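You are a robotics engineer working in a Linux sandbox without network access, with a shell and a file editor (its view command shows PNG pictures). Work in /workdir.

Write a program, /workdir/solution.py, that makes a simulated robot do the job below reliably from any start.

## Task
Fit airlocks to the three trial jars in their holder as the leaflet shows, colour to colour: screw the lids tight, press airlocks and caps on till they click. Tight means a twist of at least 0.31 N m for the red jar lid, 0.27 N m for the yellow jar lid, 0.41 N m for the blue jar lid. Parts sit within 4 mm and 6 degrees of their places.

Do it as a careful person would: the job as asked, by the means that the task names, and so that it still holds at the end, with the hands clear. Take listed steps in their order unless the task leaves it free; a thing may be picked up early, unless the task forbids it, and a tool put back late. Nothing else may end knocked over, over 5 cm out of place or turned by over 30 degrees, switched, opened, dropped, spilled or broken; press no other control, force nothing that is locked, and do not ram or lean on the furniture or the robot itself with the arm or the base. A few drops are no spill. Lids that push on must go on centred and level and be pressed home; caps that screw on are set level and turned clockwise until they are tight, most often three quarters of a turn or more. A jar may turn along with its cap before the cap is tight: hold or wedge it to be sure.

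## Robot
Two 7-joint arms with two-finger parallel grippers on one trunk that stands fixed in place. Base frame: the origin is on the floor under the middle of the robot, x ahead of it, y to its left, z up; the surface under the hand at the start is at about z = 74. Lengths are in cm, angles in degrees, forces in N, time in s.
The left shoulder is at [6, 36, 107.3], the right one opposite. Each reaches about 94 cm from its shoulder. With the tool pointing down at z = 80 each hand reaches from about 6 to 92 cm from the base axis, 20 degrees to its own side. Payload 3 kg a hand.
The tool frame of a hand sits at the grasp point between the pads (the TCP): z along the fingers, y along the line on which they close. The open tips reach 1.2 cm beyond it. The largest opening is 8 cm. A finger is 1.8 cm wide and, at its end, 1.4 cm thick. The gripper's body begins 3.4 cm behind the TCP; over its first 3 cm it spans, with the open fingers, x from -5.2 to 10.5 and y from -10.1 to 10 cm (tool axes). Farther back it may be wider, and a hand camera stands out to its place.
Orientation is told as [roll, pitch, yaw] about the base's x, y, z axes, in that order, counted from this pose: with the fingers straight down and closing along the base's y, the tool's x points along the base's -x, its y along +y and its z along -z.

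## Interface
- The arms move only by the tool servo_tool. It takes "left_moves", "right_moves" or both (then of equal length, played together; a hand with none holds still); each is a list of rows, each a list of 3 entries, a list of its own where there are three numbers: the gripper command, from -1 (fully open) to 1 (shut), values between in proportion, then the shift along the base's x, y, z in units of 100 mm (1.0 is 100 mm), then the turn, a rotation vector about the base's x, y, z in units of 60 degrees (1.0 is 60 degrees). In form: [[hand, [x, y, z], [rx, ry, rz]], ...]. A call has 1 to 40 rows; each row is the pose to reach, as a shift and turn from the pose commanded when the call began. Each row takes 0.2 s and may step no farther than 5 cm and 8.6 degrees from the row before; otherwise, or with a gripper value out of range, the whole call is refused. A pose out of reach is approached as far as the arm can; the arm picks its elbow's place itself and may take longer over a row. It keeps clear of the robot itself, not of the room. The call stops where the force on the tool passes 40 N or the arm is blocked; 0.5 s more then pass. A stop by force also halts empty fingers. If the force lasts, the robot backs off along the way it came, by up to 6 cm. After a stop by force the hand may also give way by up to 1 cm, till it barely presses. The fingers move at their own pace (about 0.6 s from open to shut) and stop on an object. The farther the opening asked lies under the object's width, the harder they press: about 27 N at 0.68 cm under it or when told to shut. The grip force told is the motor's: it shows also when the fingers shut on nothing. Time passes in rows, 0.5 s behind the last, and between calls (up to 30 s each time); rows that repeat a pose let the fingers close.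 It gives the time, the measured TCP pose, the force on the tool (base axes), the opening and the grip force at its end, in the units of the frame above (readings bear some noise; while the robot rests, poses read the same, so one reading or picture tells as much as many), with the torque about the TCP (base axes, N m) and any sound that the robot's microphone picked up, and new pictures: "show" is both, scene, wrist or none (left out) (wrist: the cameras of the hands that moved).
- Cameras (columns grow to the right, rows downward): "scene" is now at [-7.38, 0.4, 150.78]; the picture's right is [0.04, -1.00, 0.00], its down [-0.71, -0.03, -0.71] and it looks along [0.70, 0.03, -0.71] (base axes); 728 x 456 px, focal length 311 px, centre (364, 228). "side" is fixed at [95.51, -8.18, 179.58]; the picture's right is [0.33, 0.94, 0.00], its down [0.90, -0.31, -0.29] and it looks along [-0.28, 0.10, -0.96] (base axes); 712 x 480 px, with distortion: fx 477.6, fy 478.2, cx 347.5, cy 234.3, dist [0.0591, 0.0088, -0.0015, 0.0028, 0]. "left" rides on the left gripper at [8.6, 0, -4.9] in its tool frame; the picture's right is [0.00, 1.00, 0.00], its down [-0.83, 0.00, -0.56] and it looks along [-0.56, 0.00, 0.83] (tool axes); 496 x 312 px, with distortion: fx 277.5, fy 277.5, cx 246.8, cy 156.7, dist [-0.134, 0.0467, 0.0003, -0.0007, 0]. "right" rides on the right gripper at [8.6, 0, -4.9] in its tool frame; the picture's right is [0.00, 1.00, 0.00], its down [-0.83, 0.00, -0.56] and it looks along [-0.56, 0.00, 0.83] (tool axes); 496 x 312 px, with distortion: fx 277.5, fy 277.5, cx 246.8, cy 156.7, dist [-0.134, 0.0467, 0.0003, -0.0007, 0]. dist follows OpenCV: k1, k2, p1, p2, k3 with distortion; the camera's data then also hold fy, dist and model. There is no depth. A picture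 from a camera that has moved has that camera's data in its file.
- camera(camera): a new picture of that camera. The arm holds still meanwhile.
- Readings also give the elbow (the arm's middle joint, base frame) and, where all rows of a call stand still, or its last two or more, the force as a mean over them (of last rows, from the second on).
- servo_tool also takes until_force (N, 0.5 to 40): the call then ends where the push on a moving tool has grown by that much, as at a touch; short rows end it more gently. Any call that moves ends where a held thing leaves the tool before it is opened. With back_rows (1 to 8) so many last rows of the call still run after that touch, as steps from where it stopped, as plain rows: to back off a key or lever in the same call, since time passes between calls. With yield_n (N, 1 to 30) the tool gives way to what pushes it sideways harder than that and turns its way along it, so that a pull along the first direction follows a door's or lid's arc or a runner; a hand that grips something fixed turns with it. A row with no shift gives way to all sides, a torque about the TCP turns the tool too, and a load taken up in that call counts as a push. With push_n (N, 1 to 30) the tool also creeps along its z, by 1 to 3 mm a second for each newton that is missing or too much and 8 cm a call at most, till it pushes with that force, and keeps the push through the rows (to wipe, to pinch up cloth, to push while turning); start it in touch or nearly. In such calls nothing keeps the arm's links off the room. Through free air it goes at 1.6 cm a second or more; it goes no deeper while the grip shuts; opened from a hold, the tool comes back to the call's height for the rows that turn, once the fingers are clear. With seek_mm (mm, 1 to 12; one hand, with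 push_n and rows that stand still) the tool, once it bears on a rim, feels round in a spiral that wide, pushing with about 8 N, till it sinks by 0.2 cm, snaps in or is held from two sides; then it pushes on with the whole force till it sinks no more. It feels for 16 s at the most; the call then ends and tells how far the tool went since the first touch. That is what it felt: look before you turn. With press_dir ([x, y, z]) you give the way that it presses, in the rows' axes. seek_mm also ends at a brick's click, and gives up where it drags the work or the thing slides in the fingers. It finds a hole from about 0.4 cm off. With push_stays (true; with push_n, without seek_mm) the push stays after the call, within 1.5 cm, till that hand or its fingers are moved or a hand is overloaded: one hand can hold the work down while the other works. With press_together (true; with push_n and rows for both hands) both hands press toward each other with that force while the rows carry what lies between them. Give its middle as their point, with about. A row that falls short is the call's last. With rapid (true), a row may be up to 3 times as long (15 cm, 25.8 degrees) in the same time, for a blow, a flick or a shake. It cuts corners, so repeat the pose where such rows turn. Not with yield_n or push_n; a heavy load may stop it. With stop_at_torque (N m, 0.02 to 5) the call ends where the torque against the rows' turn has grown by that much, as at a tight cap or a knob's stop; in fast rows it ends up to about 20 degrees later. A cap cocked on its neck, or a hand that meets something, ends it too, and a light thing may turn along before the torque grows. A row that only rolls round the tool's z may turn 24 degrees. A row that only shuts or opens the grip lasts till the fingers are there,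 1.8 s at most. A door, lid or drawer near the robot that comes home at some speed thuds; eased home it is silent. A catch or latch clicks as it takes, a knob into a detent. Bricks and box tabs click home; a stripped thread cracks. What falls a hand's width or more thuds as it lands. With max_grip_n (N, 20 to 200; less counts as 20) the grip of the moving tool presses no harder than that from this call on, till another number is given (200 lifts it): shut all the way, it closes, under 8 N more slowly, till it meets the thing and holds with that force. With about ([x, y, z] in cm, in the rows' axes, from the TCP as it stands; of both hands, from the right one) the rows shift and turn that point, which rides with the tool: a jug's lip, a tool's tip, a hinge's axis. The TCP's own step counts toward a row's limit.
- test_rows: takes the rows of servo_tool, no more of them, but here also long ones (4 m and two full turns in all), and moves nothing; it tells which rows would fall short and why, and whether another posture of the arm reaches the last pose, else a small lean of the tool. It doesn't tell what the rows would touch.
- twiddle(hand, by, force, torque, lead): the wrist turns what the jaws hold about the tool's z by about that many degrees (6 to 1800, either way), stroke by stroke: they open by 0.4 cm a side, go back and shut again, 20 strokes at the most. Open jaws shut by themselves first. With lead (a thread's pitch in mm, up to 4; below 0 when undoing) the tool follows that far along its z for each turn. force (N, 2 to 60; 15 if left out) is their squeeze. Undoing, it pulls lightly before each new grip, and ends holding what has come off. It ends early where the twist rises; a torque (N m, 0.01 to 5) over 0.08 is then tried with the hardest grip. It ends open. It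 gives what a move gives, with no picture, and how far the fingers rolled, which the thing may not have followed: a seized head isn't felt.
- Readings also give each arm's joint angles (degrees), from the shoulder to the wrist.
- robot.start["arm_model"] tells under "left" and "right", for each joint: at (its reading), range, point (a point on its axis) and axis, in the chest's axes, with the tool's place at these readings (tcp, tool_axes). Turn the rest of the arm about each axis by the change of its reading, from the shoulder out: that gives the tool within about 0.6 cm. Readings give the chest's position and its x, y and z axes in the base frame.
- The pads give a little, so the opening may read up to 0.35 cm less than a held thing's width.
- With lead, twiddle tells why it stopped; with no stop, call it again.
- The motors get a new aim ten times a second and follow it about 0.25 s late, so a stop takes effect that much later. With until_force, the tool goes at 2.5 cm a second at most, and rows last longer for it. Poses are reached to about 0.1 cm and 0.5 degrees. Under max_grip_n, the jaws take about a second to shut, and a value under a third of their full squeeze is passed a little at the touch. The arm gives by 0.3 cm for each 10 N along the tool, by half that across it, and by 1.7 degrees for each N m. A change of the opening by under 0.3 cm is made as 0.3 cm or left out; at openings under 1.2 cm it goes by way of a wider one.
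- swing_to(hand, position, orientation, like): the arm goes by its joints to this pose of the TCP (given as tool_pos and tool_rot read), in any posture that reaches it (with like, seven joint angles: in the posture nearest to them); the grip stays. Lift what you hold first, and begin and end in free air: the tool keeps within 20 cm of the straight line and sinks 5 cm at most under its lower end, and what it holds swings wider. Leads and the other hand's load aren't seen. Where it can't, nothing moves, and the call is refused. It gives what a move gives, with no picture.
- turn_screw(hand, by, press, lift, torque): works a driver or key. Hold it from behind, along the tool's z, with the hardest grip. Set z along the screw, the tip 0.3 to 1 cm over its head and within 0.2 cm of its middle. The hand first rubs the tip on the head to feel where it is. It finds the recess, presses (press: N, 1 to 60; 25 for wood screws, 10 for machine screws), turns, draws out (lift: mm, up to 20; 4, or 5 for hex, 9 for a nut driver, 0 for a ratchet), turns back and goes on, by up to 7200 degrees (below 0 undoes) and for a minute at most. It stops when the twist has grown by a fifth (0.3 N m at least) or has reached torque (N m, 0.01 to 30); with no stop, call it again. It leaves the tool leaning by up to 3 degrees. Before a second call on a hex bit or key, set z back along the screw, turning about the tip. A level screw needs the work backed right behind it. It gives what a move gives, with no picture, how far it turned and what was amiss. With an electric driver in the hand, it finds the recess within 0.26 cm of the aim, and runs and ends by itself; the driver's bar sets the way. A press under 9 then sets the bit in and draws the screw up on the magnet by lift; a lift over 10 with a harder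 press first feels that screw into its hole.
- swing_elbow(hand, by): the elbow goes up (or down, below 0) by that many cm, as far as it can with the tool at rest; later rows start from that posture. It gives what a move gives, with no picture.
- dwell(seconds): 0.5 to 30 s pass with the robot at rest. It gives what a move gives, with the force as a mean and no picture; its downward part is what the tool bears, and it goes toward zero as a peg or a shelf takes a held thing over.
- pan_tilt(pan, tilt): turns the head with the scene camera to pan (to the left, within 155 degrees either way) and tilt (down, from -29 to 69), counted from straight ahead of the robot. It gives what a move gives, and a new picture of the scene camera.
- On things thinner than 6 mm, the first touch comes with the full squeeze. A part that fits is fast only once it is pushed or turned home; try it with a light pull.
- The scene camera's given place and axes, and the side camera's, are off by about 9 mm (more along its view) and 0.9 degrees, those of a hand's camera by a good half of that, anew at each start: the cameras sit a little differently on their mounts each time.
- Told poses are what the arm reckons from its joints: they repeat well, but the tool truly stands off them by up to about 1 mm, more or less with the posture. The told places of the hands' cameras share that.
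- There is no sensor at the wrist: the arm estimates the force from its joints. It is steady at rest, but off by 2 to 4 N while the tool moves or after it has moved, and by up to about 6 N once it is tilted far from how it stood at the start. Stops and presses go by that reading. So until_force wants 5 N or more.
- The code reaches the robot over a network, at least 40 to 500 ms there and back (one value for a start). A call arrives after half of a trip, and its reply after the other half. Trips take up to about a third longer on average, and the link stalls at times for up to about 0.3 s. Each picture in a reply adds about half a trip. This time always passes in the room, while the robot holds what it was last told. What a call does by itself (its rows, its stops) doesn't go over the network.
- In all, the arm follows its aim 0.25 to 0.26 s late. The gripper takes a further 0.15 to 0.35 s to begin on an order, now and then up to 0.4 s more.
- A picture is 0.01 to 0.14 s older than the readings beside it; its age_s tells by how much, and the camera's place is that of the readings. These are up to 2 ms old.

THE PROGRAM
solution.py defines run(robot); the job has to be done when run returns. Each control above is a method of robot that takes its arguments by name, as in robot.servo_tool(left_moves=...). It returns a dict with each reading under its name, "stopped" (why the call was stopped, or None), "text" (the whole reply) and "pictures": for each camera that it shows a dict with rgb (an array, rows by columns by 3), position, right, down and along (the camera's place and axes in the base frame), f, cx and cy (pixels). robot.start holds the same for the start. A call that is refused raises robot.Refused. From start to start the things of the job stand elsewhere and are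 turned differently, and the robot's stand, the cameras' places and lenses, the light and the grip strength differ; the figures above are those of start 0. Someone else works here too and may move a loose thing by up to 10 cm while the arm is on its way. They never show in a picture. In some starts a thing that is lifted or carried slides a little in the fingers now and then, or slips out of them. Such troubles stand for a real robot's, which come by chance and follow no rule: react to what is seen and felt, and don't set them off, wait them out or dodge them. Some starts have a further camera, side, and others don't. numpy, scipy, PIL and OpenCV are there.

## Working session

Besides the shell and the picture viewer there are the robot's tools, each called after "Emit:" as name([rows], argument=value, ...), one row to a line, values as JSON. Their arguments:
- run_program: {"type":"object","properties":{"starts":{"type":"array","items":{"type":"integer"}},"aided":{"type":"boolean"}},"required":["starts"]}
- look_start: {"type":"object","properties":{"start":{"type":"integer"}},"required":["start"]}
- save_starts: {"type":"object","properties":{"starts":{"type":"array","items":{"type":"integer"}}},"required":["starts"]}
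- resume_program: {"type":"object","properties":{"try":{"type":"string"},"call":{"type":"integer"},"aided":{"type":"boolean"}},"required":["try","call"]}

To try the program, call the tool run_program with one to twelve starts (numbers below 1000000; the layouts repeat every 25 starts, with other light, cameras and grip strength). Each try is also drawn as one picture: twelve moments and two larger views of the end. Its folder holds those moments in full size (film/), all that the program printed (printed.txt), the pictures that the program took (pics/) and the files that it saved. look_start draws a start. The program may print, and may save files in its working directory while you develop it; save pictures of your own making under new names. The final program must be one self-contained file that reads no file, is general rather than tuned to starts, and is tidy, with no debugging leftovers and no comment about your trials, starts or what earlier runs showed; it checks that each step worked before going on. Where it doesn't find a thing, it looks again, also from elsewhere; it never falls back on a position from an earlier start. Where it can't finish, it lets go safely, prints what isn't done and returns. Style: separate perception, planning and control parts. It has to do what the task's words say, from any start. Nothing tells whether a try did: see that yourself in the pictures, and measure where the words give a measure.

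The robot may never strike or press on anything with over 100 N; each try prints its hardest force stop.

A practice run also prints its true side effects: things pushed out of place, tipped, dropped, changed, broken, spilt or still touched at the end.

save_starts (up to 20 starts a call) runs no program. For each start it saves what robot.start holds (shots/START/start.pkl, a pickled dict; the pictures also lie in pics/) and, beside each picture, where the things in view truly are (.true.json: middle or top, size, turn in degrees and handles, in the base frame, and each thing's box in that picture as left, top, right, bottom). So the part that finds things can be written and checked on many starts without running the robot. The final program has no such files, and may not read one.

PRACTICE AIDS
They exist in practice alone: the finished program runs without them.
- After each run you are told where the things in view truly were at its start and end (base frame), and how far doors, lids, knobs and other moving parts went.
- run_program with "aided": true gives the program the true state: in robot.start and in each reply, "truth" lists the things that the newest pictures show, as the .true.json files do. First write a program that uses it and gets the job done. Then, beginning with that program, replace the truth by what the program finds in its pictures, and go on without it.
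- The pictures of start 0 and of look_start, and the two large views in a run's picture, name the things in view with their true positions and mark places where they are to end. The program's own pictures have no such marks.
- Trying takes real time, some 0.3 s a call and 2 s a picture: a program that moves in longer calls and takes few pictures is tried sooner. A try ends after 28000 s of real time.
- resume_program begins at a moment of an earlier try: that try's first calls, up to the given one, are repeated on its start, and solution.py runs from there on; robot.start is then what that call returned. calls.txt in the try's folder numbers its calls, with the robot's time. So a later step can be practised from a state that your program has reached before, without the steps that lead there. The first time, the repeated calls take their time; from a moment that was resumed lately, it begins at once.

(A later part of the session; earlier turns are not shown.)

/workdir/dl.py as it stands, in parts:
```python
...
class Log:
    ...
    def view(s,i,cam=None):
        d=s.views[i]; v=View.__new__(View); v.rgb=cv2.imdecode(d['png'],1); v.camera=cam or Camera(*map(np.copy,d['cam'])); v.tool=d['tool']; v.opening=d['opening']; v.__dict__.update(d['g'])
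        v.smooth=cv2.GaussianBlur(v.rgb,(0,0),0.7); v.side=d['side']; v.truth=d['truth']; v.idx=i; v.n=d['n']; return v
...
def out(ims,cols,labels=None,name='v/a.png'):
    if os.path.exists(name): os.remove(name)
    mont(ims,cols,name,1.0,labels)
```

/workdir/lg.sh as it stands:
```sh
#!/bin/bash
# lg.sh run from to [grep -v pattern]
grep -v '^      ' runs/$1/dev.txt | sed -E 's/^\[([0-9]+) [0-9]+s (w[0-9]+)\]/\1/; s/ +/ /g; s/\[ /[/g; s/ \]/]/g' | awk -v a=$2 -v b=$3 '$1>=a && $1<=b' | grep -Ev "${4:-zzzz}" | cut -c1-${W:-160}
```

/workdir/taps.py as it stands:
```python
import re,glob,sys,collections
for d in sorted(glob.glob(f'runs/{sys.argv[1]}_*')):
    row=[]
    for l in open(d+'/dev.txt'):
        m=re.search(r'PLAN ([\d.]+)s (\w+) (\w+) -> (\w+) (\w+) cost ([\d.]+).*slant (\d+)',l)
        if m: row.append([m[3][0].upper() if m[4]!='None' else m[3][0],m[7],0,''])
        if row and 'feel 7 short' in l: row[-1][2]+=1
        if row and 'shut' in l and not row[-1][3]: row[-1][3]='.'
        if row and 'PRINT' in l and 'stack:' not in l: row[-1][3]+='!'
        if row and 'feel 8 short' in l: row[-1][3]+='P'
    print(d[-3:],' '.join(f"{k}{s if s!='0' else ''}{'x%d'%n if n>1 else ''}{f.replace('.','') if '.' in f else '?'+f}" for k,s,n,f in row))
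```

```bash
cd /workdir && export W=190; echo == 101; ./lg.sh 021_start101 148 160 " way |hollow"; echo == 106; ./lg.sh 021_start106 285 300 " way |hollow"; echo == 117;  ./lg.sh 021_start117 112 143 " way |hollow"; ./lg.sh 021_start117 330 348 " way |hollow"; echo == 119; ./lg.sh 021_start119 158 169 " way |hollow";  ./lg.sh 021_start119 330 344 " way |hollow"; echo == 133; ./lg.sh 021_start133 338 352 " way |hollow"
```

```text
== 101
150 fitted v33+0 red lid r0.87 at [64.99 20.54 86.58] t0.2 ERR[-0.01 -0.06 -0.02] t0 moved [0.2 0.1 -0.01]
150 base v33 red/2 r0.87 [65.01 20.52] moved [0.22 0.09] ERR[0.01 -0.08]
150 PLAN 0.2s blue lid -> blue left cost 0.20 open 7.1 w5.5 off [0. 0. 0.45] slant 0 lean 0
155 rest v34 blue lid r0.85 at [57.33 39.31 75.94] t0.0 ERR[0.03 -0.09 0.04] t0 moved [0.04 0.02 -0.] 0
157 feel 10 short 0.08 [57.41 39.33 76.38] F [-1.3 0.9 0.3] None
158 shut 5.38/5.50 F35.4
159 stopped servo_tool stopped in row 2 (left hand): the held thing left the tool; the commanded pose is now the measured one
160 PRINT the blue lid slipped out of the left hand
== 106
285 heard snap
285 feel 22 short 1.47 [65.21 10.02 92.23] F [2. 1. 2.] red airlock r0.54 at [64.82 10.41 89.85] t0.5 ERR[0.02 -0.09 0.15] t1
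288 fitted v47+0 red airlock r0.40 at [64.44 10.76 89.61] t0.0 ERR[-0.26 0.16 0.01] t0 moved [-0.1 0.14 0.01]
288 base v47 red/3 r0.48 [64.57 10.63] moved [0.02 0.01] ERR[-0.13 0.03]
288 PLAN 24.2s blue airlock -> None right cost 2.25 open 8.0 w6.5 off [0.5 0. 1.1] slant 100 lean 20
292 rest v48 blue airlock r0.66 at [79.56 -14.89 76.66] t90.0 ERR[-0.14 -0.09 0.06] t90 moved [-0.1 -0.06 0.] 0
294 feel 10 short 0.08 [80.4 -15.52 77.15] F [-0.7 -0.1 0.3] None
295 shut 6.30/6.50 F44.1
297 held v49 blue airlock r0.76 at [79.58 -14.89 79.77] t89.7 ERR[-0.02 -0.09 0.07] t90 moved [0.03 0.03 -0.] 0.4 w6.3
299 heard thud
299 stopped swing_to stopped (right hand): the held thing left the tool; the commanded pose is now the measured one
300 PRINT the blue airlock slipped out of the right hand
== 117
114 shut 5.36/5.50 F30.6
115 roll 290 [59.77 10.33 86.92] q7 -183.6 [0.12 0.05 0.19] ('red trial jar', 81.4, 77.0) ('red jar lid', 86.6, 161.0)
118 fitted v30+0 red lid r0.90 at [59.77 10.36 86.59] t0.2 ERR[0.07 -0.04 -0.01] t0 moved [-0.02 -0.23 -0.01]
118 base v30 red/2 r0.91 [59.79 10.36] moved [-0. -0.23] ERR[0.09 -0.04]
118 PLAN 0.2s blue lid -> blue left cost 2.48 open 7.1 w5.5 off [0. 0. 0.45] slant 0 lean 22
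123 rest v31 blue lid r0.70 at [50.86 31.47 75.69] t21.7 ERR[0.26 -0.03 -0.21] t21 moved [0.2 -0.06 0.] 0
125 feel 10 short 0.08 [50.68 31.48 76.19] F [-0.4 -1.9 3.7] None
126 stopped servo_tool stopped in row 1 (left hand): the force on the tool passed its limit at 40 N (the readings are from after the stop); the commanded pose is now the measured one
126 shut 5.52/5.50 F3.1
131 held v32 blue lid r0.88 at [59.5 -9.39 89.19] t0.3 ERR[0. 0.01 -0.11] t0 moved [0.77 -0.05 1.06] 0.2 w5.15
131 base v32 blue/1 r0.65 [59.76 -8.59] moved [-0.04 0.05] ERR[0.06 0.01]
133 held v33 blue lid r0.89 at [59.79 -8.52 90.23] t0.4 ERR[0.09 0.08 -0.07] t0 moved [-0.01 0.01 -0.02] 0.1 w5.15
133 base v33 blue/1 r0.66 [59.75 -8.59] moved [-0. 0.] ERR[0.05 0.01]
135 feel 7 short 0.80 [60.08 -7.93 88.73] F [-0.6 -1.9 0.7] blue lid r0.89 at [59.81 -8.61 87.1] t0.2 ERR[0.01 -0.01 -0.1] t0
136 roll 290 [59.86 -8.17 88.57] q7 -164.2 [-0.08 0.07 0.02] ('blue trial jar', 81.5, 130.0) ('blue jar lid', 87.0, 152.0)
142 PRINT the left jaws stopped at 3.47 cm instead of 5.50 cm
333 feel 6 short 0.44 [57.26 27.54 78.47] F [0.1 -0.8 0.5] yellow airlock r0.49 at [58.08 27.99 76.59] t89.9 ERR[-0.12 0.09 -0.01] t89
335 PLAN 0.3s yellow airlock -> yellow right cost 0.21 open 4.9 w3.3 off [0. 0. 2.4] slant 50 lean 40
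340 rest v69 yellow airlock r0.75 at [58.01 26.95 76.65] t90.0 ERR[-0.19 0.05 0.05] t90 moved [-0.07 -1.05 -0.] 2
340 PLAN 0.6s yellow airlock -> yellow right cost 0.20 open 4.9 w3.3 off [0. 0. 2.4] slant 50 lean 40
342 rest v70 yellow airlock r0.74 at [58.01 26.93 76.65] t90.0 ERR[-0.19 0.03 0.05] t90 moved [0. -0.02 -0.] 0
344 feel 10 short 0.14 [55.58 27.04 76.78] F [-0.5 -0.3 -1.1] None
345 shut 3.16/3.30 F31.5
347 heard thud
347 stopped servo_tool stopped in row 7 (right hand): the held thing left the tool; the commanded pose is now the measured one
348 PRINT the yellow airlock slipped out of the right hand
== 119
159 fitted v34+0 yellow lid r0.90 at [59.64 6.03 86.61] t0.2 ERR[-0.06 0.13 0.01] t0 moved [-0.05 -0.22 0.01]
159 base v34 yellow/2 r0.89 [59.64 6.05] moved [-0.06 -0.2] ERR[-0.06 0.15]
159 PLAN 0.4s blue lid -> blue left cost 0.22 open 7.1 w5.5 off [0. 0. 0.45] slant 0 lean 0
164 rest v35 blue lid r0.93 at [54.4 36.53 75.95] t0.0 ERR[-0.1 0.13 0.05] t0 moved [0.02 -0. -0.] 0
166 feel 10 short 0.06 [54.41 36.5 76.45] F [2.2 0.9 2.2] None
167 shut 5.38/5.50 F43.1
168 stopped servo_tool stopped in row 2 (left hand): the held thing left the tool; the commanded pose is now the measured one
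169 PRINT the blue lid slipped out of the left hand
333 feel 6 short 0.57 [44.03 23.85 77.18] F [1.3 0.4 0.2] red airlock r0.73 at [44.01 25.12 75.72] t90.0 ERR[0.01 0.02 0.12] t90
335 PLAN 0.3s red airlock -> red right cost 0.45 open 4.9 w3.3 off [0. 0. 2.4] slant 50 lean 40
340 rest v56 red airlock r0.73 at [44.17 24.78 75.65] t90.0 ERR[-0.03 -0.02 0.05] t90 moved [0.16 -0.34 0.] 1
342 feel 10 short 0.05 [42.51 23.03 75.61] F [0.3 -1. 0.1] None
343 shut 3.14/3.30 F43.2
344 stopped servo_tool stopped in row 2 (right hand): the held thing left the tool; the commanded pose is now the measured one
344 PRINT the red airlock slipped out of the right hand
== 133
338 heard snap
338 feel 22 short 1.50 [59.88 -8.67 92.16] F [-0.5 -2.9 1.1] blue airlock r0.68 at [59.83 -8.67 89.68] t0.5 ERR[0.03 -0.07 0.08] t0
341 fitted v58+0 blue airlock r0.53 at [59.34 -8.48 89.61] t0.1 ERR[-0.36 0.12 0.01] t0 moved [-0.41 0.22 0.02]
341 base v58 blue/3 r0.45 [59.71 -8.7] moved [-0.03 -0.01] ERR[0.01 -0.1]
341 PLAN 16.0s red airlock -> None right cost 2.35 open 7.7 w6.1 off [1.8 0. 0.85] slant 90 lean 8
346 rest v59 red airlock r0.78 at [76.3 -23.41 76.65] t90.0 ERR[0.1 -0.01 0.05] t90 moved [-0.02 0.03 0.] 0
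348 feel 10 short 0.10 [76.72 -22.59 78.49] F [0.3 -1.4 1.3] None
349 shut 6.07/6.10 F28.2
351 stopped servo_tool stopped in row 1 (right hand): the held thing left the tool; the commanded pose is now the measured one
351 held v60 red airlock r0.58 at [76.27 -23.42 79.61] t90.0 ERR[0.07 -0.32 2.91] t90 moved [0. 0. 0.] 0.0 w5.06
352 PRINT the red airlock slipped out of the right hand
```

```bash
cd /workdir && for f in runs/0{18,19,20,21}_*/dev.txt; do grep -A14 -E "PLAN.*-> None" $f | grep -v "^      " | awk -v f=$f '/PLAN/{if(s)print s; s=""; if($0~/-> None/){sub(/^\[/,"");s=substr(f,6,12)" "$0}} /shut|PRINT|thud/{if(s){sub(/^\[[^]]*\]/,"");s=s" |"$0}} END{if(s)print s}' ; done | sed -E 's/ [0-9]+s w[0-9]+\]//; s/ +/ /g' | cut -c1-230
```

```text
018_start4/d 40 PLAN 6.7s red cap -> None right cost 0.15 open 5.5 w3.9 off [0. 0. 0.8] slant 0 lean 0 | shut 3.80/3.90 F29.2 | PRINT there is no place to put the red cap down
018_start4/d 94 PLAN 6.6s red cap -> None right cost 0.12 open 5.5 w3.9 off [0. 0. 0.8] slant 0 lean 0 | shut 3.80/3.90 F28.7 | PRINT there is no place to put the red cap down
018_start4/d 148 PLAN 6.3s red cap -> None right cost 0.12 open 5.5 w3.9 off [0. 0. 0.8] slant 0 lean 0 | shut 3.80/3.90 F29.1 | PRINT there is no place to put the red cap down
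018_start4/d 201 PLAN 6.4s red cap -> None right cost 0.11 open 5.5 w3.9 off [0. 0. 0.8] slant 0 lean 0 | shut 3.77/3.90 F29.1 | PRINT there is no place to put the red cap down
018_start4/d 255 PLAN 6.3s red cap -> None right cost 0.11 open 5.5 w3.9 off [0. 0. 0.8] slant 0 lean 0 | shut 3.77/3.90 F29.0
018_start4/d 536 PLAN 2.5s blue airlock -> None right cost 1.21 open 4.9 w3.3 off [ 0.7 0. -0.8] slant 70 lean 21 | shut 3.22/3.30 F28.9 | PRINT swing_to was refused: it found no way there; nothing moved
018_start4/d 591 PLAN 5.2s blue airlock -> None right cost 1.11 open 4.9 w3.3 off [ 0.3 0. -0.8] slant 70 lean 20 | shut 3.17/3.30 F29.0 | PRINT swing_to was refused: it found no way there; nothing moved | heard thud
018_start4/d 643 PLAN 5.5s blue airlock -> None right cost 1.09 open 4.9 w3.3 off [ 0.3 0. -0.8] slant 70 lean 20 | shut 3.17/3.30 F29.6 | PRINT swing_to was refused: it found no way there; nothing moved | heard thud
018_start4/d 696 PLAN 5.2s blue airlock -> None right cost 1.20 open 4.9 w3.3 off [ 0.7 0. -0.8] slant 70 lean 21 | shut 3.20/3.30 F28.9 | PRINT swing_to was refused: it found no way there; nothing moved | heard thud
018_start4/d 749 PLAN 4.3s blue airlock -> None right cost 1.09 open 4.9 w3.3 off [ 0.3 0. -0.8] slant 70 lean 20 | shut 3.17/3.30 F28.7 | PRINT swing_to was refused: it found no way there; nothing moved | heard thud
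018_start4/d 1154 PLAN 5.7s blue airlock -> None right cost 1.03 open 4.9 w3.3 off [ 0.3 0. -0.8] slant 70 lean 20 | shut 3.17/3.30 F28.7 | PRINT swing_to was refused: it found no way there; nothing moved | heard thud
019_start102 42 PLAN 7.0s red cap -> None right cost 0.14 open 5.5 w3.9 off [0. 0. 0.8] slant 0 lean 0 | shut 3.77/3.90 F35.0
019_start102 56 PLAN 1.0s red cap -> None right cost 0.10 open 5.5 w3.9 off [0. 0. 0.8] slant 0 lean 17
019_start102 60 PLAN 1.2s red cap -> None right cost 0.13 open 5.5 w3.9 off [0. 0. 0.8] slant 0 lean 0 | shut 3.77/3.90 F35.3
019_start102 267 PLAN 6.8s red airlock -> None right cost 2.24 open 7.7 w6.1 off [1.8 0. 0.85] slant 90 lean 23 | shut 5.94/6.10 F35.3
019_start102 323 PLAN 1.9s blue airlock -> None right cost 0.65 open 4.9 w3.3 off [ 0.3 0. -0.8] slant 110 lean 8 | PRINT the blue airlock isn't where it was
019_start102 339 PLAN 7.7s yellow airlock -> None right cost 2.73 open 8.0 w6.5 off [0.5 0. 1.1] slant 113 lean 27 | shut 6.29/6.50 F35.0
019_start102 381 PLAN 2.9s blue airlock -> None right cost 1.29 open 4.9 w3.3 off [ 0.7 0. -0.8] slant 110 lean 15 | shut 3.16/3.30 F35.3
019_start103 41 PLAN 7.2s red cap -> None right cost 0.16 open 5.5 w3.9 off [0. 0. 0.8] slant 0 lean 0 | PRINT the red cap isn't where it was
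019_start103 55 PLAN 2.8s red cap -> None right cost 1.15 open 5.5 w3.9 off [0. 0. 1.] slant 20 lean 20 | shut 3.82/3.90 F29.8
019_start103 107 PLAN 31.4s yellow jar -> None left cost 0.86 open 7.2 w5.6 off [0.3 0. 0. ] slant 100 lean 12 | shut 5.53/5.60 F30.6
019_start103 780 PLAN 8.5s red airlock -> None right cost 2.54 open 7.7 w6.1 off [1.8 0. 0.85] slant 90 lean 15 | shut 6.05/6.10 F30.2
019_start104 43 PLAN 6.7s red cap -> None right cost 0.13 open 5.5 w3.9 off [0. 0. 0.8] slant 0 lean 0 | shut 3.81/3.90 F24.1
019_start104 338 PLAN 6.4s blue airlock -> None right cost 1.15 open 4.9 w3.3 off [ 0.7 0. -0.8] slant 70 lean 21 | shut 3.23/3.30 F23.9
019_start105 313 PLAN 12.1s red airlock -> None right cost 0.72 open 4.9 w3.3 off [ 0.3 0. -0.8] slant 80 lean 10 | shut 3.19/3.30 F23.6
019_start105 365 PLAN 14.7s blue airlock -> None right cost 1.35 open 4.9 w3.3 off [ 0.3 0. -0.8] slant 90 lean 8 | shut 3.23/3.30 F24.2
019_start107 44 PLAN 6.7s red cap -> None left cost 0.15 open 5.5 w3.9 off [0. 0. 0.8] slant 0 lean 0 | shut 3.80/3.90 F38.2
019_start107 559 PLAN 69.0s red jar -> None left cost 0.69 open 7.2 w5.6 off [0.3 0. 0. ] slant 80 lean 12
019_start107 567 PLAN 61.3s red jar -> None left cost 0.68 open 7.2 w5.6 off [0.3 0. 0. ] slant 80 lean 11
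019_start107 575 PLAN 77.8s red jar -> None left cost 0.68 open 7.2 w5.6 off [0.3 0. 0. ] slant 80 lean 11
019_start107 583 PLAN 63.9s red jar -> None left cost 0.68 open 7.2 w5.6 off [0.3 0. 0. ] slant 80 lean 13
019_start107 591 PLAN 63.0s red jar -> None left cost 0.68 open 7.2 w5.6 off [0.3 0. 0. ] slant 80 lean 11
019_start107 599 PLAN 70.2s red jar -> None left cost 0.68 open 7.2 w5.6 off [0.3 0. 0. ] slant 80 lean 11
019_start107 701 PLAN 32.2s blue airlock -> None left cost 1.27 open 4.9 w3.3 off [ 0.3 0. -0.8] slant 110 lean 20 | shut 3.16/3.30 F38.1
019_start107 716 PLAN 34.6s yellow airlock -> None right cost 2.37 open 4.9 w3.3 off [0.3 0. 3.3] slant 110 lean 21 | shut 3.16/3.30 F38.0 | PRINT DEV CAP [0, 3, 3]
019_start108 43 PLAN 6.3s red cap -> None right cost 0.14 open 5.5 w3.9 off [0. 0. 0.8] slant 0 lean 0 | shut 3.80/3.90 F41.1
019_start108 422 PLAN 17.7s yellow airlock -> None right cost 2.22 open 8.0 w6.5 off [0.5 0. 1.1] slant 80 lean 10 | shut 6.28/6.50 F40.3
019_start108 460 PLAN 30.5s blue airlock -> None right cost 1.67 open 4.9 w3.3 off [0.3 0. 3.3] slant 90 lean 0 | shut 3.12/3.30 F41.0
019_start108 498 PLAN 7.2s red airlock -> None right cost 2.29 open 7.7 w6.1 off [1.8 0. 0.85] slant 90 lean 8 | shut 6.06/6.10 F41.3
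019_start110 105 PLAN 6.4s red cap -> None right cost 0.23 open 5.5 w3.9 off [0. 0. 0.8] slant 0 lean 0 | shut 3.81/3.90 F25.0
019_start110 395 PLAN 15.9s red airlock -> None right cost 2.22 open 7.7 w6.1 off [1.8 0. 0.85] slant 90 lean 23 | shut 6.05/6.10 F25.3
019_start112 142 PLAN 6.2s yellow jar -> None left cost 0.92 open 7.2 w5.6 off [ 0.3 0. -4.2] slant 120 lean 30 | shut 5.57/5.60 F36.0
021_start101 78 PLAN 10.7s yellow jar -> None left cost 1.65 open 7.2 w5.6 off [ 0.3 0. -4.2] slant 110 lean 20 | shut 5.57/5.60 F35.1
021_start101 310 PLAN 7.7s red airlock -> None right cost 2.91 open 8.0 w6.5 off [0.5 0. 1.1] slant 76 lean 37 | shut 6.29/6.50 F35.2
021_start101 348 PLAN 4.0s blue airlock -> None left cost 2.29 open 8.0 w6.5 off [0.5 0. 1.1] slant 85 lean 10 | shut 6.21/6.50 F34.9
021_start106 43 PLAN 6.8s red cap -> None right cost 0.55 open 5.5 w3.9 off [0. 0. 0.8] slant 0 lean 0 | shut 3.78/3.90 F44.0
021_start106 288 PLAN 24.2s blue airlock -> None right cost 2.25 open 8.0 w6.5 off [0.5 0. 1.1] slant 100 lean 20 | shut 6.30/6.50 F44.1 | heard thud | PRINT the blue airlock slipped out of the right hand
021_start106 329 PLAN 27.2s yellow airlock -> None right cost 2.34 open 8.0 w6.5 off [0.5 0. 1.1] slant 80 lean 27 | shut 6.26/6.50 F43.8
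021_start106 415 PLAN 8.5s white float -> None right cost 1.30 open 3.7 w2.1 off [0.7 0. 0. ] slant 100 lean 10 | shut 1.96/2.10 F44.5
021_start114 42 PLAN 6.1s red cap -> None left cost 2.03 open 4.6 w3.9 off [0. 0. 0.9] slant 10 lean 10 | shut 3.81/3.90 F33.6
021_start114 258 PLAN 3.2s blue airlock -> None right cost 3.78 open 6.1 w3.3 off [0.3 0. 3.3] slant 100 lean 12 | shut 3.54/3.30 F33.9
021_start114 295 PLAN 21.9s red airlock -> None right cost 2.51 open 7.7 w6.1 off [1.8 0. 0.85] slant 90 lean 8 | PRINT the red airlock isn't where it was
021_start114 310 PLAN 32.0s red airlock -> None right cost 2.85 open 7.7 w6.1 off [1.8 0. 0.85] slant 90 lean 23 | shut 6.06/6.10 F33.9
021_start114 367 PLAN 10.4s yellow airlock -> None right cost 3.21 open 8.0 w6.5 off [0.5 0. 1.1] slant 109 lean 34 | shut 6.30/6.50 F33.9
021_start115 42 PLAN 5.9s red cap -> None right cost 0.43 open 5.5 w3.9 off [0. 0. 0.8] slant 0 lean 0 | shut 3.80/3.90 F28.8
021_start115 57 PLAN 2.3s white float -> None right cost 1.92 open 3.7 w2.1 off [0.7 0. 0. ] slant 100 lean 10 | shut 1.96/2.10 F28.7
021_start117 319 PLAN 28.5s yellow airlock -> None right cost 2.30 open 7.7 w6.1 off [1.8 0. 0.85] slant 90 lean 0 | shut 6.01/6.10 F30.9
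021_start117 378 PLAN 15.3s blue airlock -> None right cost 2.45 open 7.7 w6.1 off [1.8 0. 0.85] slant 90 lean 8 | shut 6.04/6.10 F31.1
021_start119 41 PLAN 5.3s red cap -> None left cost 0.40 open 5.5 w3.9 off [0. 0. 0.8] slant 0 lean 0 | shut 3.80/3.90 F42.9
021_start119 317 PLAN 24.2s red airlock -> None right cost 2.90 open 7.7 w6.1 off [1.8 0. 0.85] slant 90 lean 15 | shut 5.92/6.10 F42.7
021_start119 377 PLAN 15.1s blue airlock -> None left cost 2.51 open 8.0 w6.5 off [0.5 0. 1.1] slant 76 lean 13 | shut 6.32/6.50 F42.5
021_start120 47 PLAN 6.3s red cap -> None right cost 0.56 open 5.5 w3.9 off [0. 0. 0.8] slant 0 lean 0 | shut 3.82/3.90 F25.4
021_start120 449 PLAN 4.2s white float -> None right cost 1.39 open 3.7 w2.1 off [0.7 0. 0. ] slant 100 lean 10 | shut 1.97/2.10 F24.9
021_start125 48 PLAN 6.8s red cap -> None right cost 0.48 open 5.5 w3.9 off [0. 0. 0.8] slant 0 lean 0 | shut 3.76/3.90 F32.1
021_start125 64 PLAN 1.1s white float -> None right cost 2.41 open 3.7 w2.1 off [0.7 0. 0.8] slant 100 lean 10 | shut 1.96/2.10 F31.9
021_start125 117 PLAN 13.3s yellow jar -> None left cost 2.12 open 7.2 w5.6 off [ 0.3 0. -4.2] slant 110 lean 21 | shut 5.52/5.60 F31.9
021_start125 774 PLAN 3.2s yellow airlock -> None right cost 5.06 open 8.0 w6.1 off [1.6 0. 0.85] slant 101 lean 43 | shut 6.16/6.10 F32.1 | PRINT the yellow airlock slipped out of the right hand | PRINT DEV CAP [3, 3, 3]
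021_start128 41 PLAN 6.8s red cap -> None right cost 0.52 open 5.5 w3.9 off [0. 0. 0.8] slant 0 lean 0 | shut 3.77/3.90 F43.5
021_start128 93 PLAN 24.2s yellow jar -> None left cost 1.35 open 7.2 w5.6 off [0.3 0. 0. ] slant 100 lean 12 | shut 5.51/5.60 F44.0
021_start128 296 PLAN 20.6s red airlock -> None right cost 3.00 open 7.7 w6.1 off [1.8 0. 0.85] slant 90 lean 15 | shut 6.06/6.10 F44.0
021_start128 333 PLAN 15.6s blue airlock -> None right cost 2.85 open 7.7 w6.1 off [1.8 0. 0.85] slant 90 lean 15 | shut 5.92/6.10 F44.2
021_start133 44 PLAN 5.5s red cap -> None right cost 0.83 open 5.5 w3.9 off [0. 0. 0.8] slant 0 lean 0 | shut 3.82/3.90 F28.0
021_start133 257 PLAN 27.5s yellow airlock -> None right cost 1.90 open 8.0 w6.5 off [0.5 0. 1.1] slant 95 lean 5 | shut 6.30/6.50 F28.7
021_start133 303 PLAN 10.4s blue airlock -> None right cost 1.44 open 4.9 w3.3 off [0.3 0. 3.3] slant 90 lean 0 | shut 3.15/3.30 F27.7
021_start133 341 PLAN 16.0s red airlock -> None right cost 2.35 open 7.7 w6.1 off [1.8 0. 0.85] slant 90 lean 8 | shut 6.07/6.10 F28.2 | PRINT the red airlock slipped out of the right hand
021_start133 362 PLAN 17.7s red airlock -> None right cost 2.49 open 7.7 w6.1 off [1.8 0. 0.85] slant 90 lean 16 | shut 5.94/6.10 F28.0
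```

```bash
cd /workdir && export W=200; ./lg.sh 021_start119 425 640 " way |fitted|review"; grep -A4 "find_parts" runs/021_start119/dev.txt | tail -32 | cut -c1-170
```

```text
426 feel 10 short 0.11 [72.07 8.66 78.44] F [1.8 1.4 1.8] None
427 shut 1.99/2.10 F43.0
432 held v70 white float r0.86 at [59.77 6.03 97.7] t0.8 ERR[-0.03 0.03 -0.] t0 moved [0. -0.04 -0.03] 0.4 w1.99
432 base v70 yellow/3 r0.55 [59.81 6.17] moved [0. 0.18] ERR[0.01 0.07]
434 feel 7 short 0.08 [59.79 6.16 95.23] F [2.2 1.9 1.5] white float r0.86 at [59.75 6.18 93.46] t0.3 ERR[-0.05 0.08 0.06] t1
437 base v71 yellow/4 r0.55 [59.8 6.19] moved [-0.01 0.02] ERR[0. 0.09]
437 PLAN 13.2s white float -> blue right cost 1.24 open 3.7 w2.1 off [0. 0. 1.7] slant 0 lean 0
441 rest v72 white float r0.69 at [67.69 -17.23 76.65] t0.0 ERR[-0.11 0.07 0.05] t0 moved [-0.07 -0. -0.] 0
441 hollow v72 end1 0.12 std 0.04 d14
443 feel 10 short 0.08 [67.73 -17.17 78.3] F [0. -1.4 1.7] None
444 shut 2.00/2.10 F42.8
449 held v73 white float r0.79 at [59.78 -3.38 97.63] t0.8 ERR[-0.22 0.12 0.03] t0 moved [-0.01 0.02 -0.03] 0.6 w2.02
449 hollow v73 end1 0.70 std 0.41 d11
449 base v73 blue/3 r0.57 [59.84 -3.36] moved [0.03 0.04] ERR[-0.06 0.04]
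452 held v74 white float r0.85 at [59.73 -3.39 100.68] t179.2 ERR[-0.17 0.11 0.08] t0 moved [0.01 0.01 -0.01] 0.4 w2.02
452 hollow v74 end-1 0.61 std 0.36 d11
455 feel 6 short 0.88 [67.7 -17.23 78.33] F [-0.3 -1.2 2.8] white float r0.85 at [67.64 -17.26 76.71] t179.5 ERR[-0.16 0.04 0.01] t0
498 find_parts 5s v75..92 5/5 
500 rest v93 white float r0.31 at [56.11 -38.14 75.05] t90.0 ERR[-11.49 -14.24 -1.55] t0 moved [-0.9 -0.28 0.] 34
508 swing posture differs [27. -1. -4. 140. 10. 63. 17.] [5.8, -1.3, 17.2, 139.7, 10.3, 63.2, 16.7]
560 find_parts 4s v75..117 0/1
560 PLAN 15.2s white float -> blue right cost 1.24 open 3.7 w2.1 off [0. 0. 1.7] slant 0 lean 0
563 rest v118 white float r0.69 at [67.66 -17.27 76.65] t0.0 ERR[-0.14 0.03 0.05] t0 moved [-0.09 -0.01 -0.] 0
563 hollow v118 end1 0.11 std 0.03 d14
565 feel 10 short 0.06 [67.63 -17.29 78.3] F [0.5 -0.2 0.3] None
566 shut 2.02/2.10 F43.2
571 held v119 white float r0.82 at [59.83 -3.38 97.78] t0.6 ERR[-0.17 0.12 0.08] t0 moved [-0.03 0.02 -0.11] 0.6 w2.02
571 hollow v119 end1 0.10 std 0.14 d11
571 base v119 blue/3 r0.56 [59.84 -3.35] moved [-0.02 0.] ERR[-0.06 0.05]
573 feel 7 short 0.05 [59.89 -3.33 94.91] F [0.2 -1.3 -0.4] white float r0.82 at [59.86 -3.34 93.36] t0.1 ERR[-0.14 0.16 0.06] t1
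576 base v120 blue/4 r0.54 [59.83 -3.35] moved [-0.01 -0.] ERR[-0.07 0.05]
576 PLAN 0.0s none
576 PRINT no float for the red stack is found and in reach
617 find_parts 3s v121..138 4/4 
617 PLAN 14.5s white float -> red right cost 1.24 open 3.7 w2.1 off [0. 0. 1.7] slant 0 lean 0
620 rest v139 white float r0.67 at [67.49 -23.87 76.64] t0.0 ERR[-0.11 0.03 0.04] t0 moved [-0.08 -0.04 -0.] 0
620 hollow v139 end1 0.11 std 0.04 d14
622 feel 10 short 0.05 [67.51 -23.91 78.32] F [0.4 -1.7 1.1] None
623 shut 2.02/2.10 F42.5
628 held v140 white float r0.66 at [59.51 15.65 97.7] t0.6 ERR[-0.19 0.05 -0.] t1 moved [-0.03 0.04 -0.07] 0.4 w2.02
628 hollow v140 end1 0.05 std 0.05 d11
628 base v140 red/3 r0.56 [59.58 15.71] moved [0.02 -0.02] ERR[-0.12 0.01]
630 feel 7 short 0.10 [59.58 15.66 94.92] F [1. -1.1 0.2] white float r0.66 at [59.53 15.65 93.33] t0.4 ERR[-0.27 0.05 0.03] t0
633 base v141 red/4 r0.53 [59.6 15.71] moved [0.01 -0.01] ERR[-0.1 0.01]
633 PLAN 0.2s yellow cap -> yellow right cost 0.09 open 5.5 w3.9 off [0. 0. 0.8] slant 0 lean 0
637 rest v142 yellow cap r0.93 at [59.44 -23.76 75.6] t0.0 ERR[-0.06 -0.06 -0.] t0 moved [-0.02 -0.14 -0.] 0
639 feel 10 short 0.04 [59.46 -23.78 76.37] F [0.9 -1.6 0.9] None
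640 shut 3.82/3.90 F42.6
      yellow cap r0.88 at [ 59.46 -23.67  75.6 ] t0.0 ERR[-0.04  0.03  0.  ] t0 
      red lid r0.93 at [63.22 36.93 75.95] t0.0 ERR[-0.08  0.13  0.05] t0 
--
[178 320s w563] find_parts 0s v36..39 1/1 
      blue lid r0.88 at [54.53 36.61 75.95] t0.0 ERR[-0.07  0.11  0.05] t0
[178 320s w563] PLAN 0.2s blue lid -> blue left cost 0.22 open 7.1 w5.5 off [0.   0.   0.45] slant 0 lean 0
[182 326s w570]  rest v40 blue lid r0.92 at [54.56 36.61 75.95] t0.0 ERR[-0.04  0.11  0.05] t0 moved [ 0.03 -0.    0.  ] 0
[184 329s w573]   feel 10 short 0.05 [54.54 36.6  76.35] F [1.7 1.  1.5] None
--
[356 625s w1165] find_parts 1s v57..60 1/1 
      red airlock r0.75 at [43.11 23.91 75.65] t90.0 ERR[-0.09  0.01  0.05] t90
[356 625s w1165] PLAN 0.3s red airlock -> red right cost 0.44 open 4.9 w3.3 off [0.  0.  2.4] slant 50 lean 40
[360 632s w1174]  rest v61 red airlock r0.71 at [43.07 23.84 75.65] t90.0 ERR[-0.13 -0.06  0.05] t90 moved [-0.04 -0.07  0.  ] 0
[362 635s w1177]   feel 10 short 0.06 [41.24 22.2  75.64] F [ 1.  -0.8 -1.4] None
--
[498 900s w1627] find_parts 5s v75..92 5/5 
      red cap r0.93 at [ 43.82 -21.84  74.59] t0.0 ERR[-0.08  0.06 -0.01] t0 
      blue cap r0.91 at [43.29 -7.2  74.6 ] t0.0 ERR[-0.11 -0.   -0.  ] t0 
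      yellow cap r0.87 at [ 59.47 -23.64  75.6 ] t0.0 ERR[-0.03  0.06 -0.  ] t0 
      white float r0.90 at [ 67.75 -17.26  76.65] t0.0 ERR[-0.05  0.04  0.05] t0 
--
[560 1058s w1840] find_parts 4s v75..117 0/1
[560 1058s w1856] PLAN 15.2s white float -> blue right cost 1.24 open 3.7 w2.1 off [0.  0.  1.7] slant 0 lean 0
[563 1086s w1881]  rest v118 white float r0.69 at [ 67.66 -17.27  76.65] t0.0 ERR[-0.14  0.03  0.05] t0 moved [-0.09 -0.01 -0.  ] 0
[563 1086s w1881]  hollow v118 end1 0.11 std 0.03 d14
[565 1089s w1884]   feel 10 short 0.06 [ 67.63 -17.29  78.3 ] F [ 0.5 -0.2  0.3] None
--
[617 1168s w2016] find_parts 3s v121..138 4/4 
      blue cap r0.91 at [43.29 -7.16 74.59] t0.0 ERR[-0.11  0.04 -0.01] t0 
      red cap r0.90 at [ 43.8  -21.88  74.6 ] t0.0 ERR[-0.1   0.02 -0.  ] t0 
      yellow cap r0.87 at [ 59.46 -23.62  75.6 ] t0.0 ERR[-0.04  0.08 -0.  ] t0 
      white float r0.87 at [ 67.57 -23.82  76.64] t0.0 ERR[-0.03  0.08  0.04] t0
```

```bash
cd /workdir && export W=200; ./lg.sh 021_start114 292 366 " way |fitted|review"; ./lg.sh 021_start106 327 375 " way |fitted|review"
```

```text
292 heard snap
292 feel 22 short 1.49 [64.81 -8.6 92.2] F [-1.4 -1.2 1.5] blue airlock r0.65 at [64.86 -8.65 89.82] t0.2 ERR[0.06 0.05 0.22] t0
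295 base v49 blue/3 r0.43 [64.75 -8.63] moved [-0.02 0.03] ERR[-0.15 0.07]
295 PLAN 21.9s red airlock -> None right cost 2.51 open 7.7 w6.1 off [1.8 0. 0.85] slant 90 lean 8
300 rest v50 red airlock r0.61 at [73.84 -25.45 76.65] t90.0 ERR[-0.06 -0.05 -0.05] t90 moved [0.23 -1.61 0.] 19
300 PRINT the red airlock isn't where it was
310 find_parts 2s v51..54 1/1 
310 PLAN 32.0s red airlock -> None right cost 2.85 open 7.7 w6.1 off [1.8 0. 0.85] slant 90 lean 23
314 rest v55 red airlock r0.68 at [73.84 -25.41 76.65] t90.0 ERR[-0.06 -0.01 -0.05] t90 moved [-0.11 -0.04 0.] 2
316 feel 10 short 0.11 [73.4 -24.29 78.3] F [-0.7 -0.6 1.6] None
317 shut 6.06/6.10 F33.9
319 held v56 red airlock r0.68 at [73.91 -25.5 79.77] t89.7 ERR[0.01 -0. 0.07] t90 moved [0.02 0.03 -0.03] 0.4 w6.06
330 feel 6 short 0.61 [61.99 27.07 78.21] F [-1.3 -1.7 1.9] red airlock r0.68 at [62.95 28.04 76.75] t89.8 ERR[0.05 -0.06 0.05] t90
332 PLAN 0.4s red airlock -> red right cost 0.30 open 4.9 w3.3 off [0. 0. 2.4] slant 50 lean 40
337 rest v57 red airlock r0.67 at [62.8 29.75 76.65] t90.0 ERR[-0.1 -0.05 -0.05] t90 moved [-0.16 1.71 0.] 0
337 PRINT the red airlock isn't where it was
347 find_parts 1s v58..61 1/1 
347 PLAN 0.4s red airlock -> red right cost 0.45 open 4.9 w3.3 off [0. 0. 2.4] slant 40 lean 50
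351 rest v62 red airlock r0.68 at [62.81 29.72 76.65] t90.0 ERR[-0.09 -0.08 -0.05] t90 moved [-0. -0.08 0.] 0
353 feel 10 short 0.05 [60.36 29.69 76.63] F [-1.1 -2.7 0.3] None
354 shut 3.24/3.30 F34.1
361 held v63 red airlock r0.54 at [64.88 10.78 93.79] t0.3 ERR[-0.12 0.08 0.19] t1 moved [0.08 0.01 0.04] 0.3 w3.24
361 base v63 red/2 r0.92 [64.84 10.67] moved [-0. -0.1] ERR[-0.06 -0.03]
363 feel 7 short 0.59 [64.87 10.75 92.4] F [-2. -1.1 0.8] red airlock r0.54 at [64.88 10.69 89.89] t0.1 ERR[-0.12 0.09 0.09] t0
364 heard snap
364 feel 22 short 1.48 [64.91 10.75 92.28] F [-1.7 -1.3 0.5] red airlock r0.54 at [64.93 10.69 89.77] t0.3 ERR[-0.07 0.09 0.17] t0
329 base v56 blue/3 r0.42 [64.76 -8.52] moved [0. 0.03] ERR[-0.24 0.08]
329 PLAN 27.2s yellow airlock -> None right cost 2.34 open 8.0 w6.5 off [0.5 0. 1.1] slant 80 lean 27
333 rest v57 yellow airlock r0.70 at [91.33 -34.22 75.65] t90.0 ERR[-0.17 0.08 -0.05] t90 moved [-0.08 0.14 0.] 1
335 feel 10 short 0.04 [91.35 -33.13 76.13] F [-0.4 1. 1.] None
336 shut 6.26/6.50 F43.8
338 held v58 yellow airlock r0.71 at [91.4 -34.17 78.65] t90.4 ERR[-0.1 0.13 0.05] t90 moved [0.01 -0.02 0.01] 0.5 w6.26
342 feel 6 short 0.60 [61.97 27.98 77.28] F [0. 0.5 0.4] yellow airlock r0.71 at [63.04 28.02 76.74] t90.0 ERR[-0.06 -0.18 0.04] t89
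344 PLAN 0.6s yellow airlock -> yellow right cost 0.33 open 4.9 w3.3 off [0. 0. 2.4] slant 40 lean 50
349 rest v59 yellow airlock r0.68 at [63.02 26.18 76.65] t90.0 ERR[-0.08 -0.02 -0.05] t90 moved [-0.02 -1.84 0.] 1
349 PRINT the yellow airlock isn't where it was
359 find_parts 1s v60..63 1/1 
359 PLAN 0.4s yellow airlock -> yellow right cost 0.41 open 4.9 w3.3 off [0. 0. 2.4] slant 40 lean 50
363 rest v64 yellow airlock r0.71 at [63.04 26.2 76.65] t90.0 ERR[-0.06 -0. -0.05] t90 moved [-0. -0. 0.] 0
365 feel 10 short 0.07 [60.58 26.13 76.66] F [-0.1 1.2 1.7] None
366 shut 3.15/3.30 F43.8
372 held v65 yellow airlock r0.67 at [64.86 1.11 93.89] t0.7 ERR[-0.04 0.01 0.19] t0 moved [0.04 0.03 0.02] 0.4 w3.15
372 base v65 yellow/2 r0.89 [64.74 1.26] moved [-0.14 0.11] ERR[-0.06 0.16]
374 feel 7 short 0.65 [64.77 1.28 92.46] F [0.5 0.4 0.5] yellow airlock r0.67 at [64.79 1.22 89.95] t0.1 ERR[-0.01 0.02 0.25] t0
375 heard snap
375 feel 22 short 1.47 [64.83 1.26 92.33] F [1.5 -0.1 -0.2] yellow airlock r0.67 at [64.85 1.19 89.82] t0.2 ERR[-0.05 -0.01 0.22] t0
```

```bash
cd /workdir && cat dl.py; cat mont.py | head -30
```

```text
import glob,pickle,sys,os
src=''.join(open(f).read() for f in sorted(glob.glob('/workdir/src/*.py')))
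open('/tmp/all.py','w').write(src); exec(compile(src,'/tmp/all.py','exec'))
np.set_printoptions(suppress=True,linewidth=200,precision=2)
from mont import mont
KINDS={k.name:k for k in SEATS}
NAMES={'jar':'%s trial jar','lid':'%s jar lid','airlock':'%s airlock','cap':'%s airlock cap'}
def unp(t): k=KINDS[t[0]]; return Part(k.shape(t[1]),t[2].copy(),t[3].copy(),t[4],k,t[1])
def bench_of(S):
    hs=holder_shape(); shapes=[hs[hs.point[:,2]>HOLDER_SIZE[2]/2-.01],None,None,None]
    return Bench(*[Thing(s,*f) for s,f in zip(shapes,S['fix'])],[unp(t) for t in S['loose']],[],{c:[unp(t) for t in s] for c,s in S['stacks'].items()})
class Log:
    def __init__(s,run): s.__dict__.update(pickle.load(open(f'/workdir/runs/{run}/log.pkl','rb')))
    def view(s,i,cam=None):
        d=s.views[i]; v=View.__new__(View); v.rgb=cv2.imdecode(d['png'],1); v.camera=cam or Camera(*map(np.copy,d['cam'])); v.tool=d['tool']; v.opening=d['opening']; v.__dict__.update(d['g'])
        v.smooth=cv2.GaussianBlur(v.rgb,(0,0),0.7); v.side=d['side']; v.truth=d['truth']; v.idx=i; v.n=d['n']; return v
def tru(v,p):
    T=[t for t in v.truth or [] if (t['name']=='white float' if p.kind is FLOAT else t['name']==NAMES[p.kind.name]%p.colour)]
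    return min(T,key=lambda t:np.linalg.norm(t['centre']-p.centre),default=None)
def overlay(v,things,S=1,col=(0,255,0),r=4):
    im=cv2.resize(v.rgb[:,:,::-1],None,fx=S,fy=S,interpolation=cv2.INTER_CUBIC)
    for t in things:
        _,P,N,_=t.shape.outline(t.centre,t.rot[None],v.position)
        for p in v.project(P[v.shows(P)]): cv2.circle(im,tuple(np.int32(((p+.5)*S-.5)*8)),r,col,-1,cv2.LINE_AA,3)
    return im
def resid(t,V,key,reach=.3,acc=None):
    acc={} if acc is None else acc
    for v in V:
        e=match_edges(t,v,reach)
        if e is None: continue
        for p,n,o,w in zip(t.local(e.point),e.normal@t.rot,e.offset,e.weight):
            if w>.5: acc.setdefault(key(p,n),[]).append(o)
    return acc
def show(acc): return ' '.join(f'{k}:{np.median(a):.3f}~{np.std(a):.2f}({len(a)})' for k,a in sorted(acc.items()) if len(a)>5)
def out(ims,cols,labels=None,name='v/a.png'):
    if os.path.exists(name): os.remove(name)
    mont(ims,cols,name,1.0,labels)
import sys, cv2, numpy as np
def mont(files, cols, out, scale=1.0, labels=None):
    ims=[cv2.imread(f) if isinstance(f,str) else f for f in files]
    ims=[i for i in ims if i is not None]
    if scale!=1: ims=[cv2.resize(i,None,fx=scale,fy=scale,interpolation=cv2.INTER_CUBIC if scale>1 else cv2.INTER_AREA) for i in ims]
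    h=max(i.shape[0] for i in ims); w=max(i.shape[1] for i in ims)
    rows=(len(ims)+cols-1)//cols
    M=np.zeros((rows*h,cols*w,3),np.uint8)
    for k,i in enumerate(ims):
        r,c=divmod(k,cols); M[r*h:r*h+i.shape[0],c*w:c*w+i.shape[1]]=i
        if labels: cv2.putText(M,str(labels[k]),(c*w+4,r*h+16),0,0.55,(0,255,0),2)
    cv2.imwrite(out,M)
if __name__=='__main__':
    fs=sys.argv[4:]
    mont(fs,int(sys.argv[2]),sys.argv[1],float(sys.argv[3]),[f.split('/')[-1] for f in fs])
```

```bash
cd /workdir && export OMP_NUM_THREADS=1 && cat > t25.py <<'E'
from dl import *
L=Log('021_start119'); ims=[];lab=[]
for i in (72,73,74,119,140,93):
    v=L.view(i); ims.append(v.rgb[:,:,::-1].copy()); lab.append(i)
out(ims,3,lab)
E
python3 t25.py; grep -h "hollow" runs/021_*/dev.txt | awk '{print $(NF-3), $NF}' | sort -n | tr '\n' ';'
```

```text
-0.06 d15;-0.05 d14;-0.03 d14;-0.03 d15;-0.02 d14;-0.02 d15;-0.02 d15;-0.00 d15;-0.00 d15;0.00 d14;0.01 d14;0.01 d14;0.01 d14;0.01 d15;0.03 d11;0.03 d11;0.04 d14;0.05 d10;0.05 d11;0.05 d12;0.05 d15;0.06 d14;0.06 d15;0.07 d13;0.07 d14;0.07 d14;0.08 d13;0.08 d13;0.09 d12;0.09 d14;0.10 d11;0.10 d14;0.11 d14;0.11 d14;0.11 d14;0.11 d14;0.11 d14;0.12 d14;0.18 d11;0.24 d14;0.29 d14;0.30 d12;0.36 d12;0.42 d12;0.49 d15;0.51 d14;0.54 d14;0.54 d14;0.61 d11;0.67 d13;0.70 d11;0.73 d13;0.75 d14;0.80 d14;0.81 d14;0.81 d14;0.83 d14;0.89 d12;0.89 d15;0.90 d8;0.93 d14;0.97 d10;0.97 d10;0.97 d14;1.01 d9;1.01 d9;1.13 d9;1.31 d14;1.52 d10;1.53 d11;1.53 d14;1.56 d13;1.62 d15;1.66 d15;1.69 d14;1.71 d10;1.84 d10;1.85 d14;1.99 d15;
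```

View /workdir/v/a.png

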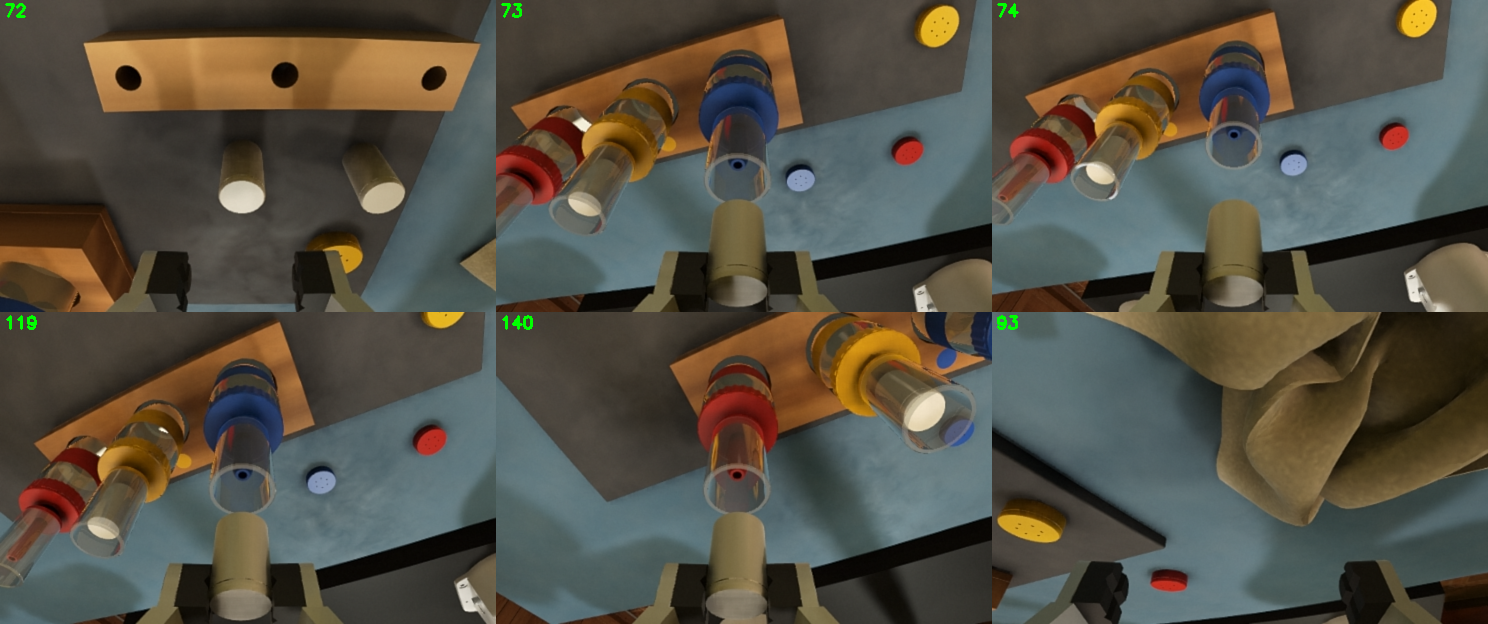

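```bash
cd /workdir && python3 taps.py 021; export W=200; ./lg.sh 021_start119 180 215 " way |fitted|review"; ./lg.sh 021_start106 300 328 " way |fitted|review"
```

```text
101 J J j110 J75 L L! L L A60 a76 A50 a85 A50 F80 F10 F10?! F10?! F10 C C!! A40?!!!
106 c J45 J J L L L A50x7 a100! A50 a80 A40?! A40 F20 F? F f100 F90 C C C
114 c10 J45x2 Jx2 J L L L a100 A50 a90?! a90 A50?! A40 a109 A80? A80x3 F90 F20 F C C C
115 c f100 J45x4 J J L! L! L L! L L! L! L! L!!
117 J J J L L! L Lx2 A50 a90 A50? A50! A50 a90 A50x3 F90 F10 F C C C
119 c J J J L L L! Lx8 A70 a90 A50! A50 a76 A60 F10 F! F! F Cx3 C C
120 c J J J L L L A30? A30x2P! A80 A80x3 A80? A80 F90 F f100 F90 C C C
125 c f100 J J j110 J75 L L L A40?! A30! A30P! A30P! A30P! A30P! a101!!
128 c J J j100 J75 L L L A80 a90 A50 a90 A50 F F F20 C Cx3 C
133 c J75 J J L L L a95 A50? A50 a90 A50? A50 a90! a90 A50? A50 F90 F F10 C C C
182 rest v40 blue lid r0.92 at [54.56 36.61 75.95] t0.0 ERR[-0.04 0.11 0.05] t0 moved [0.03 -0. 0.] 0
184 feel 10 short 0.05 [54.54 36.6 76.35] F [1.7 1. 1.5] None
185 shut 5.33/5.50 F43.5
190 held v41 blue lid r0.76 at [59.67 -3.66 90.03] t1.6 ERR[-0.03 -0.06 0.33] t0 moved [0.17 -0.02 0.21] 1.7 w5.3
190 base v41 blue/1 r0.70 [59.72 -3.31] moved [0.03 0.18] ERR[0.02 0.19]
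192 held v42 blue lid r0.74 at [59.75 -3.28 89.25] t0.4 ERR[-0.05 -0.08 0.25] t2 moved [0. -0. 0.03] 0.5 w5.3
192 base v42 blue/1 r0.70 [59.7 -3.31] moved [-0.01 -0.] ERR[0. 0.19]
194 feel 7 short 1.62 [59.78 -3.19 88.57] F [1.8 1. 0.9] blue lid r0.74 at [59.73 -3.38 87.92] t0.3 ERR[0.03 -0.08 0.22] t2
197 feel 7 short 1.71 [59.93 -3.08 88.66] F [0.9 1.3 -0.3] blue lid r0.74 at [59.89 -3.27 88.01] t0.3 ERR[-0.01 -0.07 0.21] t2
200 feel 7 short 1.63 [59.57 -3.15 88.58] F [1.5 -0.3 1.2] blue lid r0.74 at [59.53 -3.34 87.93] t0.2 ERR[-0.07 -0.04 0.23] t2
203 feel 7 short 1.67 [59.89 -2.9 88.62] F [2.4 2.3 1.2] blue lid r0.74 at [59.84 -3.09 87.97] t0.5 ERR[-0.06 -0.09 0.27] t2
206 feel 7 short 1.17 [59.67 -3.28 88.12] F [2.7 2.9 1.4] blue lid r0.74 at [59.63 -3.47 87.47] t0.3 ERR[-0.07 -0.07 0.27] t1
209 feel 7 short 1.17 [59.62 -2.98 88.12] F [1.7 1. 1.2] blue lid r0.74 at [59.58 -3.17 87.47] t0.1 ERR[-0.02 -0.07 0.27] t2
212 feel 7 short 1.15 [59.84 -3.3 88.1] F [1.9 2.6 1.6] blue lid r0.74 at [59.79 -3.49 87.45] t0.2 ERR[-0.01 -0.09 0.25] t1
300 PRINT the blue airlock slipped out of the right hand
311 find_parts 1s v50..53 1/1 
311 PLAN 0.5s blue airlock -> blue right cost 0.32 open 4.9 w3.3 off [0. 0. 2.4] slant 50 lean 40
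315 rest v54 blue airlock r0.71 at [49.3 -33.73 75.65] t90.0 ERR[0. -0.13 -0.05] t90 moved [0.06 -0.04 0.] 0
317 feel 10 short 0.04 [48.85 -36.08 75.69] F [0.3 0.9 0.5] None
318 shut 3.15/3.30 F44.4
323 held v55 blue airlock r0.61 at [64.69 -8.64 94.03] t0.7 ERR[-0.01 0.06 0.23] t1 moved [0.01 0.03 -0.01] 0.6 w3.15
323 base v55 blue/2 r0.93 [64.75 -8.55] moved [0.07 0.03] ERR[-0.15 0.05]
325 feel 7 short 0.75 [64.85 -8.56 92.47] F [1.4 1.5 0.2] blue airlock r0.61 at [64.83 -8.54 90.04] t0.0 ERR[0.03 0.06 0.24] t0
326 heard snap
326 feel 22 short 1.47 [64.88 -8.58 92.34] F [1.1 -0.2 0.9] blue airlock r0.61 at [64.85 -8.56 89.91] t0.0 ERR[-0.05 0.04 0.31] t0
```

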